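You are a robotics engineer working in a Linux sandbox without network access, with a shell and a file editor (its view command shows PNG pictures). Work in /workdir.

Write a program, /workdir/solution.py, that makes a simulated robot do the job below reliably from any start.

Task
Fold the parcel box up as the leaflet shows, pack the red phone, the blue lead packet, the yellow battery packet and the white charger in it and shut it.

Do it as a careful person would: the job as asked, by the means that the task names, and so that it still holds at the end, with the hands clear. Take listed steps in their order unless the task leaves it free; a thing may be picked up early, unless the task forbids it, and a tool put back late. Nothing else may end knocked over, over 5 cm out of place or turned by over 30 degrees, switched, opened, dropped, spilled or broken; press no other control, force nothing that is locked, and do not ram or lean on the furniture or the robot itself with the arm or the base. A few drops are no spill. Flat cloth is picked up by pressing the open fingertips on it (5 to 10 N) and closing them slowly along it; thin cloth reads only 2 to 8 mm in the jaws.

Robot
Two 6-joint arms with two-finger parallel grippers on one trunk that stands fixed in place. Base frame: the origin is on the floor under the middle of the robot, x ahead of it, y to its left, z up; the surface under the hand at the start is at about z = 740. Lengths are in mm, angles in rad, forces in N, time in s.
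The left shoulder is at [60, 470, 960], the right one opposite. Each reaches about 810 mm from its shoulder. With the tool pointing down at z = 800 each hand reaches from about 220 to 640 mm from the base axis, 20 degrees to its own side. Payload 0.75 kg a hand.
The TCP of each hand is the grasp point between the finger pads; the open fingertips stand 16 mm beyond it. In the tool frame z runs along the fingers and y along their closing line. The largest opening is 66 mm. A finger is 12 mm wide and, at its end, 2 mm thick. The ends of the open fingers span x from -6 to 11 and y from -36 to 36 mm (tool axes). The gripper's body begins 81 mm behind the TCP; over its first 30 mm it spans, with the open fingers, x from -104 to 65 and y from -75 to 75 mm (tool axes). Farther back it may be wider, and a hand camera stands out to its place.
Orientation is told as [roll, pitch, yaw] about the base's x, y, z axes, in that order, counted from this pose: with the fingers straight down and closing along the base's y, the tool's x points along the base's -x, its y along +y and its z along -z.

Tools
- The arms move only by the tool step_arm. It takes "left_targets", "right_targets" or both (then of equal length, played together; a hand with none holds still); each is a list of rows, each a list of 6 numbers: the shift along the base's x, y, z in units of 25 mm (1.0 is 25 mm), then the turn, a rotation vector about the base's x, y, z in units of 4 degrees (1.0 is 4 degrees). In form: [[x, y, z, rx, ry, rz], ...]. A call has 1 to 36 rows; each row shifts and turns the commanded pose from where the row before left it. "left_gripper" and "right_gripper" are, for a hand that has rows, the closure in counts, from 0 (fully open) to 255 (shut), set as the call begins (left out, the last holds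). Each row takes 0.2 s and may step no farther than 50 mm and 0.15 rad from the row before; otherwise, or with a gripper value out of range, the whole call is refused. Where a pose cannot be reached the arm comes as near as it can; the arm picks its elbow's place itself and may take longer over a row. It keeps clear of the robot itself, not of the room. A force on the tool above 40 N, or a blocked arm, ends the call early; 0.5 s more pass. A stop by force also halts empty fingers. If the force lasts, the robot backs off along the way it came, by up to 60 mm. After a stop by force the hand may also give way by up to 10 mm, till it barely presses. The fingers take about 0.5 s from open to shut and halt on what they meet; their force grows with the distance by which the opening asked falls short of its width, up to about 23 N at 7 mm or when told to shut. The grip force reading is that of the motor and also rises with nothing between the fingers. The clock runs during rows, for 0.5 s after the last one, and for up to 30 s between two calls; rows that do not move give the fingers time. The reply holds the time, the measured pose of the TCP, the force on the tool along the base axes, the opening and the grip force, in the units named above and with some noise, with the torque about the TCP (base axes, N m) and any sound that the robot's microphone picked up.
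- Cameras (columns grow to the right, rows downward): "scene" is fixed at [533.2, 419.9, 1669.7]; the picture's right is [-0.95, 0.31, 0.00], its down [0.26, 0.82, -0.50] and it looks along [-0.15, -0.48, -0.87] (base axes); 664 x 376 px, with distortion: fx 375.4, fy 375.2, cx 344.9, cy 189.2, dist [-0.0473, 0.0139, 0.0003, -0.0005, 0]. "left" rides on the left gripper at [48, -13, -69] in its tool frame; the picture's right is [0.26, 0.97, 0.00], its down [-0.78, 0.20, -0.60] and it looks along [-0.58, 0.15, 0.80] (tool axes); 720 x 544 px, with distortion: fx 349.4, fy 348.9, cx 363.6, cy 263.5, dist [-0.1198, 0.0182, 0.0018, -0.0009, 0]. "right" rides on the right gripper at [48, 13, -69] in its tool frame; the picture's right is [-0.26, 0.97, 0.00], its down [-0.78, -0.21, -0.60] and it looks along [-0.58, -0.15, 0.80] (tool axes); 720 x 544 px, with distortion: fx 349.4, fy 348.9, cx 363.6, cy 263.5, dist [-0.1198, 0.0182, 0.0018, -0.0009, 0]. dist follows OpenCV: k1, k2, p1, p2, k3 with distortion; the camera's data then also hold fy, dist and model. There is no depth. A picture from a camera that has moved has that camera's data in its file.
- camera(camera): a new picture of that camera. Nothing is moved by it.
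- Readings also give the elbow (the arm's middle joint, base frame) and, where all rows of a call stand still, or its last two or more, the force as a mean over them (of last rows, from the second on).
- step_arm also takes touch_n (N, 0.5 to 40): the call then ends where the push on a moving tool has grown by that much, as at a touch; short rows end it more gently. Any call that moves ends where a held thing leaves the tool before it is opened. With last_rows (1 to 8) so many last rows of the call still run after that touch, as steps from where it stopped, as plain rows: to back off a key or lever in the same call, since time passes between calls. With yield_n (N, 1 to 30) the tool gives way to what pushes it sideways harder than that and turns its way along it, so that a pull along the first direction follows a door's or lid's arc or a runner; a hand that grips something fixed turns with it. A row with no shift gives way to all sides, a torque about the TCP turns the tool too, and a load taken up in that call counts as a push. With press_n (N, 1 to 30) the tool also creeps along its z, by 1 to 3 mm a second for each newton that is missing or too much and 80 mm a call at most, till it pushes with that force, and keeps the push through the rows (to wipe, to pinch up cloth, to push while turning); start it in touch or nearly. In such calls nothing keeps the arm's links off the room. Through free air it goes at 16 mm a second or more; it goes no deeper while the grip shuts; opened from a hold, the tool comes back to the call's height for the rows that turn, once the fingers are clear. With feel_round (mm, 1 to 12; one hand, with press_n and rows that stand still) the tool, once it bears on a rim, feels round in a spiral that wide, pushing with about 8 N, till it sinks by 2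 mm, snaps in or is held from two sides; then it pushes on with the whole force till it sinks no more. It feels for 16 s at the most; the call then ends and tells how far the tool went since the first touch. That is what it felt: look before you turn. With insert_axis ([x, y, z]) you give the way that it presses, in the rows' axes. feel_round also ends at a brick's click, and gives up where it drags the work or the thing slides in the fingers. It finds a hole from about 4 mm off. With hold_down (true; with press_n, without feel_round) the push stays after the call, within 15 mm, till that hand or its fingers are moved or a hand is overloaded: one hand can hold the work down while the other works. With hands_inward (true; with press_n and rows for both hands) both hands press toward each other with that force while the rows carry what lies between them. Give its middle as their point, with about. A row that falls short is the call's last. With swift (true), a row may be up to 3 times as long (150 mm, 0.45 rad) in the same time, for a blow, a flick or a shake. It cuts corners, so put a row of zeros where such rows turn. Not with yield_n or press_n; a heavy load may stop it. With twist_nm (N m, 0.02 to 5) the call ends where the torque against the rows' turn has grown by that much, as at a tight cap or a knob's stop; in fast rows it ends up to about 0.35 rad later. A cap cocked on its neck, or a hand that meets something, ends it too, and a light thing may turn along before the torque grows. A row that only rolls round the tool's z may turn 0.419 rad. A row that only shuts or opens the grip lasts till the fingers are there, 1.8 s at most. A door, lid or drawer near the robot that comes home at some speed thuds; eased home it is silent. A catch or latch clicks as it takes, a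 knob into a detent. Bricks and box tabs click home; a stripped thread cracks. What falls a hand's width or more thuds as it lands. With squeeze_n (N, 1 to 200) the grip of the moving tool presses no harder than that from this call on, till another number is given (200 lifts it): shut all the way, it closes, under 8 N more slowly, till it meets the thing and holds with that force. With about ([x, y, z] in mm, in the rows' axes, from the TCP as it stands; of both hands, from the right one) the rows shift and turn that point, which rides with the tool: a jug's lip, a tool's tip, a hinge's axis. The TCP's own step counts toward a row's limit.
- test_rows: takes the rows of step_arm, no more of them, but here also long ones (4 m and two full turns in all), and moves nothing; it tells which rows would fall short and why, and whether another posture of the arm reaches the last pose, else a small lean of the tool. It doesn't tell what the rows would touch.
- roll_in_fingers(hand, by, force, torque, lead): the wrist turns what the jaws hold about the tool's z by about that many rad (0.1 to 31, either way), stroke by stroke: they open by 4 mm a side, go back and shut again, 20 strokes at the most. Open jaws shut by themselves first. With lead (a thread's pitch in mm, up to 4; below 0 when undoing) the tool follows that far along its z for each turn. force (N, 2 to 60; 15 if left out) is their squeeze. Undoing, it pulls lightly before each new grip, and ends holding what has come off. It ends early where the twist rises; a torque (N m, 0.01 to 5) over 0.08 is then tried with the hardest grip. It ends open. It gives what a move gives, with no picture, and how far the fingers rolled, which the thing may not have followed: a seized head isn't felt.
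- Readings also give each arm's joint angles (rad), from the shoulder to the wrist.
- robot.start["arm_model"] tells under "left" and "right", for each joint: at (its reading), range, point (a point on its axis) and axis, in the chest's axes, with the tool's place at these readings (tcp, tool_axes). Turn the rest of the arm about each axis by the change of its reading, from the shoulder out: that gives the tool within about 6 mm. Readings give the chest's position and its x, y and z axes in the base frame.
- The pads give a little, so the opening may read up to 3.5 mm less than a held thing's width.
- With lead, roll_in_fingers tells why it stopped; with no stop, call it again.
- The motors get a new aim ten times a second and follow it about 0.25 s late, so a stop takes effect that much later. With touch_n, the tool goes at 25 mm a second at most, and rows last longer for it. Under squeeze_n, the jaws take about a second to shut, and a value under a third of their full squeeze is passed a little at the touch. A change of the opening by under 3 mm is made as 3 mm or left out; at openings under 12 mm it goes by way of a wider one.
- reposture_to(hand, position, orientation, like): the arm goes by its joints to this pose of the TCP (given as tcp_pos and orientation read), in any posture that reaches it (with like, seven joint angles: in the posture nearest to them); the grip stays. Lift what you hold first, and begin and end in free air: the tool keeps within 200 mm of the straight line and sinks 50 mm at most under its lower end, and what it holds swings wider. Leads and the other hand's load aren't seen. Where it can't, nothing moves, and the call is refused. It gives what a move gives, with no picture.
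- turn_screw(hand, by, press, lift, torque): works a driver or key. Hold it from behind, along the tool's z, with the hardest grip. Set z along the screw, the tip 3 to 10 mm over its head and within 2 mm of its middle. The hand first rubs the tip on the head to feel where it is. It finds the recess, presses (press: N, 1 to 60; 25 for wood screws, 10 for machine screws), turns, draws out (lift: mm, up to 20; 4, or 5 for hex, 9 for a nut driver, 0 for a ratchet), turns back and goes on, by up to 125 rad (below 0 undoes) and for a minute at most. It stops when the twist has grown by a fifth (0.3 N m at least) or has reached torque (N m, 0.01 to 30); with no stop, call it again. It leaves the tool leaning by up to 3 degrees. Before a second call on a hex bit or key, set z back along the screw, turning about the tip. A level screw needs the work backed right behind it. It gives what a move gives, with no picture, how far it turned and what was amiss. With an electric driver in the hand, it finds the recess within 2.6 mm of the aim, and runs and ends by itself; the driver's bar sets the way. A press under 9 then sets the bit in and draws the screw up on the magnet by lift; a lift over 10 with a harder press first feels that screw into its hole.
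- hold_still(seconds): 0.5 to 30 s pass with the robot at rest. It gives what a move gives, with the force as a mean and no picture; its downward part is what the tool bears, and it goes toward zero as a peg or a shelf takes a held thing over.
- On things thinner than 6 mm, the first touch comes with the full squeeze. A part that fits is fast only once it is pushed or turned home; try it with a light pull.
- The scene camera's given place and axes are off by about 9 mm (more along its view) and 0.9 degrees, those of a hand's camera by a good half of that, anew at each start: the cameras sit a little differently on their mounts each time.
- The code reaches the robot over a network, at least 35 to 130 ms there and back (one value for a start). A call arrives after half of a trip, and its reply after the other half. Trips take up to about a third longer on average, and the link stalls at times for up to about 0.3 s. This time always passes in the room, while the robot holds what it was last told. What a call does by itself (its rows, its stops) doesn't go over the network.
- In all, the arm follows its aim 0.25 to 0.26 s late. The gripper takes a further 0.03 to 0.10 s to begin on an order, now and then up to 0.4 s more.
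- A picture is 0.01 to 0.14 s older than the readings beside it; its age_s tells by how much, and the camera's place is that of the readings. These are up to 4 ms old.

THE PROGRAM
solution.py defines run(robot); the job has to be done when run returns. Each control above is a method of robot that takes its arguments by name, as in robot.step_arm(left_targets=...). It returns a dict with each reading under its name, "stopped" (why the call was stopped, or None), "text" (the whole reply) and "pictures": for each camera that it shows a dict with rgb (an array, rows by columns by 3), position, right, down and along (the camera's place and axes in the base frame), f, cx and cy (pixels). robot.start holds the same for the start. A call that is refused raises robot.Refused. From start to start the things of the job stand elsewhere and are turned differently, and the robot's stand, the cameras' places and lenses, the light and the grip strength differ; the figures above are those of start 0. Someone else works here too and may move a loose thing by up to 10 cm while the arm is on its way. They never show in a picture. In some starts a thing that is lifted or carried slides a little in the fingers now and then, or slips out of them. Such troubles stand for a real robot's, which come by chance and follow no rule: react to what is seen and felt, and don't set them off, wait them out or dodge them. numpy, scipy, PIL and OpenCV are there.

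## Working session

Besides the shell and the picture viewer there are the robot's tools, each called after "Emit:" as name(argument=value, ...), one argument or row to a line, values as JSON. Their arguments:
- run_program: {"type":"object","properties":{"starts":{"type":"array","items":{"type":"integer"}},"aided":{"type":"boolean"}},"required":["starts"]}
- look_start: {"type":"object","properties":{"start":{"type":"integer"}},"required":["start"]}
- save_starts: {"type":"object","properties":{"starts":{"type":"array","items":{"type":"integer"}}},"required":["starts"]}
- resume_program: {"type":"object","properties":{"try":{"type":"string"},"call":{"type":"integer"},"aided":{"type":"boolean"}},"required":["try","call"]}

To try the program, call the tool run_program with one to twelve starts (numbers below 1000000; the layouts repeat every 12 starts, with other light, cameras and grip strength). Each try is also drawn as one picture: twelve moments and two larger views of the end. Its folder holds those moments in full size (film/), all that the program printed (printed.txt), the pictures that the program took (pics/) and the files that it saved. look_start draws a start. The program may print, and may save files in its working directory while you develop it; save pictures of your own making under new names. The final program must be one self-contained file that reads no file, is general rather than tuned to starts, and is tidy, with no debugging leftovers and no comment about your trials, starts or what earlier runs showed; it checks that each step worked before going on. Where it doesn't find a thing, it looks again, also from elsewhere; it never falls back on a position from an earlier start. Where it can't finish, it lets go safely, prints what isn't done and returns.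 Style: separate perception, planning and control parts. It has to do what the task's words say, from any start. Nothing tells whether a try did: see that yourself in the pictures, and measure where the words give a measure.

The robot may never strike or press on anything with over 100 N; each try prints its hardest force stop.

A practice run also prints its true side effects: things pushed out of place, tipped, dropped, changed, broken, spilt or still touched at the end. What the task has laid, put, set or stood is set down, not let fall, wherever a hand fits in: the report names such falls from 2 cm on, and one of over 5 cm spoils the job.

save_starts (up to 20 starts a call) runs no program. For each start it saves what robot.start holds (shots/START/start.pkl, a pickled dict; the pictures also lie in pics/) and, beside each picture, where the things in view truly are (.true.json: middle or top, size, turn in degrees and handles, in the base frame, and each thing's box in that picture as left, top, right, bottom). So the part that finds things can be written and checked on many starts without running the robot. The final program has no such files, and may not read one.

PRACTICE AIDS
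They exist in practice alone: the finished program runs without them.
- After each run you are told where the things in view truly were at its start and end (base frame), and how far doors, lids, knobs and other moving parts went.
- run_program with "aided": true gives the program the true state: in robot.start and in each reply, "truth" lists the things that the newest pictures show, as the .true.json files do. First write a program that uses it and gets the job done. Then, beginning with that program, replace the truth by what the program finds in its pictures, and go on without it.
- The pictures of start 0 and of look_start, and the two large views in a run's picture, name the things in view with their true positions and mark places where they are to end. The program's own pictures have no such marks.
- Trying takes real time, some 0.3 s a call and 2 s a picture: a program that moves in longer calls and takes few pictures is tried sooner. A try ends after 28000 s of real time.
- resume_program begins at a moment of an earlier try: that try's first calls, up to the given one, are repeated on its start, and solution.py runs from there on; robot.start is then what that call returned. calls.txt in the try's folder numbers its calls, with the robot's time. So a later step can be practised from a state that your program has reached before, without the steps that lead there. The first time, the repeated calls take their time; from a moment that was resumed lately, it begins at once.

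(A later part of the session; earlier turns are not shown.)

```bash
cd /workdir && cat src/d_control.py
```

```text
# ======================================================================================
# Control
# ======================================================================================

class Stopped(Trouble):
    """The robot ended a move early."""


def weight_torques(side, q):
    """What the arm's own weight asks of each joint, in N m."""
    tip, places, axes = arm_chain(side, q)
    centres = [*(places[1:5] + places[2:6]) / 2, tip.p + tip.R @ [-10, 0, -121]]
    torques = np.zeros(6)
    for last, (centre, mass) in enumerate(zip(centres, (0.8, 0.35, 0.4, 0.15, 0.65)), 2):
        torques[:last] += (axes * np.cross(centre - places, -9.81e-3 * mass * UP)).sum(1)[:last]
    return torques


def tcp_pose(side, q):
    tip = tip_pose(side, q)
    return Pose(tip.p - TIP_AHEAD * tip.R[:, 2], tip.R)


def joints_at_tcp(side, tcp, near):
    """The joint angles at a pose of the TCP; those given as near where the pose doesn't settle them."""
    q = joints_for(side, Pose(tcp.p + TIP_AHEAD * tcp.R[:, 2], tcp.R))
    return q if np.abs(q - near).max() < 0.3 else near


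def wrench_of(aim):
    return np.r_[aim.force, np.cross(aim.R @ aim.point, aim.force)]


class Arm:
    """Turns wanted joint angles and tool forces into rows, making up for sag, friction and the joints' give.

    A Kalman filter learns how far the robot's commanded pose is from the one kept here (shift and turn), each
    joint's friction, and a small shift that holds only near the present posture."""

    SAG = np.array([0, 3.3, 1.45, 12, 13, 0]) * 1e-3
    GIVE = 1 / np.array([130, 250, 400, 80, 80, 10.0])
    FRICTION = np.array([2.7, 18, 6.5, 2.3, 3.5, 3.4]) * 1e-3
    SCATTER = np.array([1, 2, 2, 1.5, 2, 2]) * 1e-3
    SHIFT, TURN, RUB, LOCAL = slice(0, 3), slice(3, 6), slice(6, 12), slice(12, 15)

    def __init__(self, side, reply):
        self.side = side
        self.read(reply)
        self.slip, self.learnt_at = np.zeros(6), self.q
        self.x = np.r_[np.zeros(6), self.FRICTION, np.zeros(3)]
        self.P = np.diag(np.r_[np.zeros(6), 0.25 * self.FRICTION, np.ones(3)] ** 2)
        self.restart()

    def read(self, reply):
        coarse = np.delete(reply[self.side + "_joint angles"], 2)
        R = Rotation.from_euler("xyz", reply[self.side + "_orientation"]).as_matrix() @ DOWN
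        fine = joints_at_tcp(self.side, Pose(np.array(reply[self.side + "_tcp_pos"]), R), coarse)
        self.q = fine if np.abs(fine - coarse).max() < 0.01 else coarse
        self.width = reply[self.side + "_gripper_width"]

    def restart(self):
        """Takes the robot's command to lie where the arm stands."""
        self.command = tcp_pose(self.side, self.q - self.SAG * weight_torques(self.side, self.q))
        self.goal, self.loaded, self.wrench = self.q.copy(), self.q.copy(), np.zeros(6)
        self.x[:6], self.P[:6], self.P[:, :6] = 0, 0, 0
        self.P[:6, :6] = np.diag([5.0] * 3 + [0.015] * 3) ** 2

    def fall_short(self, before, wanted, lack):
        """Takes note of a row that the robot ended that far before the wanted pose, and the call with it."""
        share = 1 - min(lack / max(np.linalg.norm(wanted.p - before.p), 1), 1)
        self.command = Pose(before.p + share * (wanted.p - before.p), turn(share * turn_vector(wanted.R @ before.R.T)) @ before.R)
        self.P[:6, :6] += np.diag([3.0] * 3 + [0.01] * 3) ** 2

    def lag(self):
        return np.linalg.norm(tip_pose(self.side, self.q).p - tip_pose(self.side, self.goal).p)

    def fade(self, q):
        return np.exp(-2 * np.linalg.norm((q - self.learnt_at)[:3]))

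    def rubbing(self, weights):
        """The share of each joint's friction that is at work; the shoulder's grows with its load."""
        return self.slip * [1, 0.45 + abs(weights[1]) / 11.8, 1, 1, 1, 1]

    def row(self, goal, wrench, effort):
        q = goal + self.GIVE * (jacobian(self.side, goal).T @ wrench) * effort * 1e-3
        self.slip = np.clip(self.slip + (q - self.loaded) / 0.003, -1, 1)
        self.goal, self.loaded, self.wrench = goal, q, wrench
        weights = weight_torques(self.side, q)
        wanted = tcp_pose(self.side, q - self.SAG * weights + self.x[self.RUB] * self.rubbing(weights))
        shift = wanted.p - self.x[self.SHIFT] - self.fade(q) * self.x[self.LOCAL] - self.command.p
        spin = turn_vector(wanted.R @ turn(-self.x[self.TURN]) @ self.command.R.T)
        share = 1 / max(np.linalg.norm(shift) / 49, np.linalg.norm(spin) / 0.147, 1)
        self.command = Pose(self.command.p + share * shift, turn(share * spin) @ self.command.R)
        return (share * np.r_[shift / 25, np.degrees(spin) / 4]).tolist()

    def learn(self):
        """Learns from where the arm came to rest in free air."""
        fade, self.learnt_at = self.fade(self.q), self.q
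        keep = np.r_[np.ones(12), [fade] * 3]
        self.x, self.P = keep * self.x, np.outer(keep, keep) * self.P + np.diag(1 - keep ** 2)
        command = Pose(self.command.p + self.x[self.SHIFT] + self.x[self.LOCAL], self.command.R @ turn(self.x[self.TURN]))
        told, weights = joints_at_tcp(self.side, command, self.q), weight_torques(self.side, self.q)
        miss = self.q - (told + self.SAG * weights - self.x[self.RUB] * self.rubbing(weights))
        if told is self.q or np.abs(miss).max() > 0.06:
            return
        inverse = np.linalg.pinv(jacobian(self.side, told))
        H = np.c_[inverse[:, :3], inverse[:, 3:] @ command.R, -np.diag(self.rubbing(weights)), inverse[:, :3]]
        noise = np.diag(self.SCATTER ** 2 + (self.x[self.RUB] * (1 - np.abs(self.slip))) ** 2)
        noise += inverse @ np.diag([0.3] * 3 + [0.005] * 3) ** 2 @ inverse.T
        gain = self.P @ H.T @ np.linalg.inv(H @ self.P @ H.T + noise)
        self.x = self.x + gain @ miss
        self.P = self.P - gain @ H @ self.P


class Rig:
    """Plays paths on the robot's arms and takes its pictures."""

    def __init__(self, robot):
        self.robot, self.gains, self.clicks, self.effort = robot, {}, 0, 1.0
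        self.arms = {side: Arm(side, robot.start) for side in SIDES}

    def view(self, side, reply=None):
        picture = (reply or self.robot.camera(camera=side))["pictures"][side]
        self.gains[side] = grey_balance(picture["rgb"], self.gains.get(side))
        return View(side, picture, {side: arm.q for side, arm in self.arms.items()},
                    {side: arm.width for side, arm in self.arms.items()}, self.gains[side])

    def play(self, paths, grip=None, squeeze=None, free=False, carrying=False):
        """Follows lists of (joint angles, wrench), one for each arm that moves; the rest is told of the first.

        Neither card that slides out of the fingers nor a row that falls short ends it at once. A stop by force
        lessens the effort, the share of each wrench that is really asked for."""
        (side, path), *_ = paths.items()
        orders = {} if grip is None else {side + "_gripper": int(np.clip(255 * (1 - grip / OPEN), 0, 255))}
        if orders or squeeze:
            orders["squeeze_n"] = squeeze or 200
        arm, other = self.arms[side], self.arms[OTHER[side]]
        kept, done, breaks = [(other.goal, other.wrench)] * len(path), 0, 0
        while done < len(path) and breaks < 8:
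            stopped = self.step({name: points[done:done + 36] for name, points in paths.items()}, orders)
            row = re.search(r"row (\d+)", stopped or "")
            if not stopped:
                done += 36
            elif row and "out of reach" in stopped:
                done, breaks = done + int(row.group(1)), breaks + 1
            elif row and "left the tool" in stopped and not carrying:
                done, breaks, paths = done + int(row.group(1)) - 1, breaks + 2, {**paths, other.side: kept}
            else:
                self.effort = max(self.effort - 0.1 * ("passed its limit" in stopped), 0.6)
                raise Stopped(re.split(r";| \(the", stopped)[0])
        if done < len(path) or arm.lag() > 30:
            self.step({side: [(arm.q, np.zeros(6))] * 12}, {})
            if arm.lag() > 15:
                arm.restart()
            raise Stopped(f"the {side} arm is held up")
        if free and not breaks:
            arm.learn()

    def step(self, paths, orders):
        """Makes one call; returns why it ended early, if it did."""
        rows, commands = {side: [] for side in paths}, {side: [self.arms[side].command] for side in paths}
        for side, path in paths.items():
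            for goal, wrench in path:
                rows[side].append(self.arms[side].row(goal, wrench, self.effort))
                commands[side].append(self.arms[side].command)
        reply = self.robot.step_arm(**{side + "_targets": rows[side] for side in rows}, **orders)
        self.clicks += reply["text"].count(CLICK)
        short = re.search(r"(\w+) hand out of reach.*?row (\d+).*?short by ([\d.]+) mm", reply["text"])
        for side, arm in self.arms.items():
            arm.read(reply)
            if "measured one" in (reply["stopped"] or ""):
                arm.restart()
            elif short and side in paths:
                arm.fall_short(*commands[side][int(short[2]) - 1:][:2], float(short[3]) * (side == short[1]))
        return reply["stopped"] or (short and short[0])


class Hands:
    """Carries out the actions of scripts, and keeps the belief up to date by looking."""

    def __init__(self, rig, belief, planner):
        self.rig, self.belief, self.planner = rig, belief, planner
        self.angles = belief.angles()
        self.touching = dict.fromkeys(SIDES, False)
        self.holds = dict.fromkeys(SIDES)
        self.clasping = dict.fromkeys(SIDES, False)
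        self.loads = dict.fromkeys(SIDES)
        self.taken = dict.fromkeys(SIDES)
        self.pressed_down = {side: {} for side in SIDES}

    def tip(self, side):
        return tip_pose(side, self.rig.arms[side].q, self.belief.calibration(side))

    def aimed(self, side):
        return tip_pose(side, self.rig.arms[side].goal, self.belief.calibration(side))

    def joints(self, side, pose):
        q = joints_for(side, pose, self.belief.calibration(side))
        if joint_ease(q) < -6.5:
            raise Trouble(f"the {side} hand can't reach the work")
        return q

    def bodies(self, side):
        arm = self.rig.arms[side]
        return self.planner.arm_bodies(side, arm.q, arm.width)

    def follow(self, side, aims, grip=None, squeeze=None, pace=8, wait=0, free=False):
        """Moves on straight lines through aims that are told in the base frame."""
        arm, path = self.rig.arms[side], []
        start, wrench = self.aimed(side), arm.wrench
        for aim in aims:
            shift, spin = aim.p - start.p, turn_vector(aim.R @ start.R.T)
            more = wrench_of(aim) - wrench
            count = int(max(np.linalg.norm(shift) / pace, np.linalg.norm(spin) / 0.075, np.linalg.norm(more[:3]) / 5.01)) + 1
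            for share in np.arange(1, count + 1) / count:
                q = self.joints(side, Pose(start.p + share * shift, turn(share * spin) @ start.R))
                if np.abs(q - (path[-1][0] if path else arm.goal)).max() > 1:
                    raise Trouble(f"the {side} wrist can't follow the work")
                path.append((q, wrench + share * more))
            start, wrench = aim, wrench + more
        if not free and not self.touching[side]:
            self.belief.jostle()
        if grip:
            self.loads[side] = None
        self.clasping[side] |= grip is not None and not free
        self.touching[side], self.holds[side] = True, None
        self.rig.play({side: path + path[-1:] * round(wait / 0.2)}, grip, squeeze, free, bool(self.loads[side]))
        self.touching[side] = not free
        self.clasping[side] &= not free

    def push(self, side, aim, wait):
        force, held = aim.force, 0.0
        for _ in range(14):
            lag = place(aim, [aim.point])[0] - place(self.tip(side), [aim.point])[0]
            if abs(lag @ aim.force) > 1.5:
                force = force + 0.6 * lag
                force *= min(1, 22 / np.linalg.norm(force))
            else:
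                held += 1.5
            if held >= wait:
                break
            self.follow(side, [aim._replace(force=force)], wait=0.8)
        self.follow(side, [raised(aim, 0)])

    def withdraw(self, side, grip=None):
        """Backs a hand out of touch along its fingers, or upward where the arm can't do that."""
        if not self.touching[side]:
            return
        self.belief.suppose({name: (-1, angle * (0.1 if name == "back wall" else 0.6), angle + 6)
                             for name, angle in self.pressed_down[side].items()})
        self.pressed_down[side] = {}
        tip = self.aimed(side)
        here = Aim(*tip, np.zeros(3), np.zeros(3))
        back, home = -tip.R[:, 2], SHOULDER[side] - tip.p
        for way in (90 * back, 50 * back + 50 * UP, 90 * UP + 0.08 * home, 50 * back, 50 * UP + 0.1 * home, 0.15 * home):
            if joint_ease(joints_for(side, Pose(tip.p + way, tip.R), self.belief.calibration(side))) > -4:
                return self.follow(side, [here, here, here._replace(p=tip.p + way)], grip, pace=12, free=True)
        raise Trouble(f"the {side} hand can't back away")

    def travel(self, side, q, grip=None):
        """Goes to a posture through free air; the other hand makes way unless it is at work."""
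        self.withdraw(side)
        arm, other = self.rig.arms[side], OTHER[side]
        width = max(arm.width, grip or 0)
        idle = not self.touching[other] and not self.parked(other) and q is not PARK
        if idle and gap(self.planner.arm_bodies(side, q, width), self.bodies(other)) < 45:
            self.park(other)
        try:
            postures = self.planner.route(side, arm.goal, q, width, self.bodies(other), self.loads[side])
        except Trouble:
            if not idle:
                raise
            self.park(other)
            postures = self.planner.route(side, arm.goal, q, width, self.bodies(other), self.loads[side])
        self.rig.play({side: [(q, np.zeros(6)) for q in postures]}, grip, None, True, bool(self.loads[side]))

    def parked(self, side):
        return np.abs(self.rig.arms[side].goal - PARK).max() < 0.1

    def park(self, side):
        if not self.parked(side):
            self.travel(side, PARK)

    def observe(self, side, search=False):
        """Takes a picture and corrects the belief by it; returns the view, and whether it showed the box."""
        view = self.rig.view(side)
        self.belief.take_in(view, self.loads[side])
        borne = self.belief.update(view, search and not any(self.touching.values()))
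        self.angles.update(self.belief.angles())
        return view, borne > 8

    def tour(self, side, target, count):
        """Takes a hand to one after another of the postures from which it sees the target."""
        arm = self.rig.arms[side]
        obstacle = self.bodies(OTHER[side]) if self.touching[OTHER[side]] else self.planner.arm_bodies(OTHER[side], PARK, OPEN)
        grip = None if self.loads[side] else OPEN
        postures = list(self.planner.viewpoints(side, target, grip or arm.width, obstacle))
        for _ in range(count):
            postures = [q for q in postures if np.linalg.norm(q - arm.goal) > 0.7]
            if not postures:
                return
            self.travel(side, min(postures, key=lambda q: np.linalg.norm(q - arm.goal)), grip)
            yield

    def look(self, side, hinges=()):
        def unknown():
            return [name for name in hinges if name in self.belief.unsure]

        if hinges and not unknown():
            return
        seen = not self.parked(side) and self.observe(side)[1]
        for _ in range(2):
            if seen and not unknown():
                return
            name = (unknown() or ["base"])[0]
            target = place(panel_poses(self.angles, self.belief.frame)[name], PANELS[name].solid.corners).mean(0)
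            for _ in self.tour(side, target, 3):
                seen = self.observe(side, not seen)[1] or seen
                if seen and name not in self.belief.unsure:
                    break
        if not seen or unknown():
            raise Trouble(f"the {(unknown() or ['box'])[0]} can't be made out")

    def approach(self, side, aim, grip):
        for _ in range(4):
            goal = carried(self.belief.frame, aim)
            self.travel(side, self.joints(side, goal), grip)
            if self.observe(side)[1]:
                if np.linalg.norm(carried(self.belief.frame, aim).p - goal.p) < 15:
                    return
            else:
                for _ in self.tour(side, self.belief.frame.p, 3):
                    if self.observe(side, True)[1]:
                        break
                else:
                    raise Trouble("the box can't be made out")
                if np.linalg.norm(carried(self.belief.frame, aim).p - goal.p) < 6:
                    return self.travel(side, self.joints(side, carried(self.belief.frame, aim)), grip)
        raise Trouble("the box doesn't stay in its place")

    def hold(self, *holds):
        if all(self.holds[hold.side] == hold and self.rig.arms[hold.side].wrench.any() for hold in holds):
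            return
        for side in SIDES:
            self.withdraw(side)
        for hold in holds:
            if flattened(hold):
                self.look(hold.side, flattened(hold))
            lifted = {name: self.angles[name] for name in ("back wall", "lid") if flattened(hold) and self.angles[name] > 4}
            self.perform(landing(self.angles, hold))
            self.holds[hold.side], self.pressed_down[hold.side] = hold, lifted

    def slide(self, pressing, way):
        """Carries each hand's pressing aim along with the frame of what it presses on, through close-set spots.

        Returns the spot that was reached."""
        def path(side, aims):
            pulls = [(b.p - a.p) / max(np.linalg.norm(b.p - a.p), 3) * -0.45 * b.force[2] for a, b in itertools.pairwise(aims)]
            points = [(self.joints(side, aim), wrench_of(aim._replace(force=aim.force + pull))) for aim, pull in zip(aims[1:], pulls)]
            return points + points[-1:] * 2

        courses = {side: [carried(on_table(spot, self.belief.x[HEIGHT]), aim) for spot in way] for side, aim in pressing.items()}
        legs = courses
        self.holds.update(dict.fromkeys(pressing))
        with contextlib.suppress(Stopped):
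            for _ in range(2):
                self.rig.play({side: path(side, aims) for side, aims in legs.items()})
                lags = {side: (aims[-1].p - self.tip(side).p) * [1, 1, 0] for side, aims in courses.items()}
                if max(map(np.linalg.norm, lags.values())) < 3:
                    break
                legs = {side: [aims[-1], aims[-1]._replace(p=aims[-1].p + lags[side])] for side, aims in courses.items()}
        misses = sum(np.linalg.norm([aim.p - self.tip(side).p for aim in aims], axis=1) for side, aims in courses.items())
        return way[misses.argmin()]

    def drag(self, holds, way):
        """Slides the box along a list of spots, unless it turns out not to lie at the first."""
        for side in SIDES:
            if side != holds[0].side:
                self.park(side)
        self.hold(*holds)
        offset = self.belief.spot - way[0]
        if np.abs(offset).max() < 15:
            self.belief.loosen(SPOT, (6, 6, 3))
            self.belief.x[SPOT] = self.slide({hold.side: hold_aim(hold, {}, 0, hold.force) for hold in holds},
                                             way + offset * np.linspace(1, 0, len(way))[:, None])
        for hold in holds:
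            self.withdraw(hold.side)
        self.look(holds[0].side)

    def hover(self, name, side, aim):
        """Goes near an aim in a thing's frame and takes a close look; returns the frame as it is seen from there."""
        expected = self.belief.things[name]
        self.travel(side, self.joints(side, carried(on_table(expected, self.belief.x[HEIGHT]), hover_aim(name, aim))), OPEN)
        view = self.rig.view(side)
        self.belief.take_in(view)
        if not self.belief.find(name, [view]):
            self.belief.forget(name)
            raise Trouble(f"the {name} is no longer where it was")
        if np.abs(self.belief.things[name] - expected).max() > 18:
            raise Trouble(f"the {name} has been moved")
        return on_table(self.belief.things[name], self.belief.x[HEIGHT])

    def pull(self, name, grasp, way):
        side = grasp.side
        frame = self.hover(name, side, pull_aim(name, grasp))
        self.follow(side, [carried(frame, pull_aim(name, grasp, 10))], PULL_OPENING, pace=12, free=True)
        self.follow(side, [carried(frame, pull_aim(name, grasp, 0, force)) for force in (0, 10)], pace=4)
        way = way + (self.belief.things[name] - way[0]) * np.linspace(1, 0, len(way))[:, None]
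        self.belief.things[name] = self.slide({side: pull_aim(name, grasp, 0, 10)}, way)
        self.withdraw(side)

    def take(self, name, grasp):
        side, aim = grasp.side, grasp_aim(name, grasp)
        frame = self.hover(name, side, aim)
        self.follow(side, [carried(frame, backed(aim, 34))], grasp_opening(name, grasp), pace=14, free=True)
        self.follow(side, [carried(frame, aim)], pace=6)
        self.follow(side, [carried(frame, aim)], SHUT, wait=0.8)
        if not self.has(side, name):
            raise Trouble(f"the fingers missed the {name}")
        self.loads[side] = THING_SOLIDS[name], Pose(-aim.p @ aim.R, aim.R.T)
        self.taken[side] = name, grasp, self.belief.forget(name)
        self.follow(side, [carried(frame, raised(aim, CARRY))], pace=10, free=True)

    def has(self, side, name):
        return abs(self.rig.arms[side].width + 1.5 - THINGS[name].size[0]) < 5

    def lay(self, name, grasp, spot):
        """Sets the thing that is in the hand down on the table."""
        frame = on_table(spot, self.belief.x[HEIGHT])
        self.travel(grasp.side, self.joints(grasp.side, carried(frame, grasp_aim(name, grasp, CARRY))))
        self.perform(set_down(name, grasp, frame), WORLD)
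        self.belief.things[name] = spot

    def release(self, side):
        """Backs a hand away empty: a thing goes back to where it lay, and fingers that were closed on card open first."""
        if self.loads[side] and self.has(side, self.taken[side][0]):
            self.lay(*self.taken[side])
        elif self.loads[side]:
            self.belief.last_seen[self.taken[side][0]] = self.tip(side).p
        self.loads[side] = None
        self.withdraw(side, OPEN if self.clasping[side] else None)

    def perform(self, script, frame=None):
        """Runs a script that is told in the box frame, or else in the given frame."""
        clicks = self.rig.clicks
        for action in script:
            here = frame or self.belief.frame
            if isinstance(action, Move):
                self.follow(action.side, [carried(here, aim) for aim in action.aims], *action[2:])
            elif isinstance(action, Push):
                self.push(action.side, carried(here, action.aim), action.wait)
            elif isinstance(action, Approach):
                self.approach(*action)
            elif isinstance(action, Hold):
                self.hold(action)
            elif isinstance(action, Take):
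                self.take(*action)
            elif isinstance(action, Leave):
                self.park(action.side)
            elif isinstance(action, Look):
                self.look(*action)
            elif self.rig.clicks > clicks if action.given == CLICK else not action.given or self.rig.arms[action.given].lag() < 7.5:
                self.belief.suppose(action.ranges)
                self.angles.update(self.belief.angles())
```

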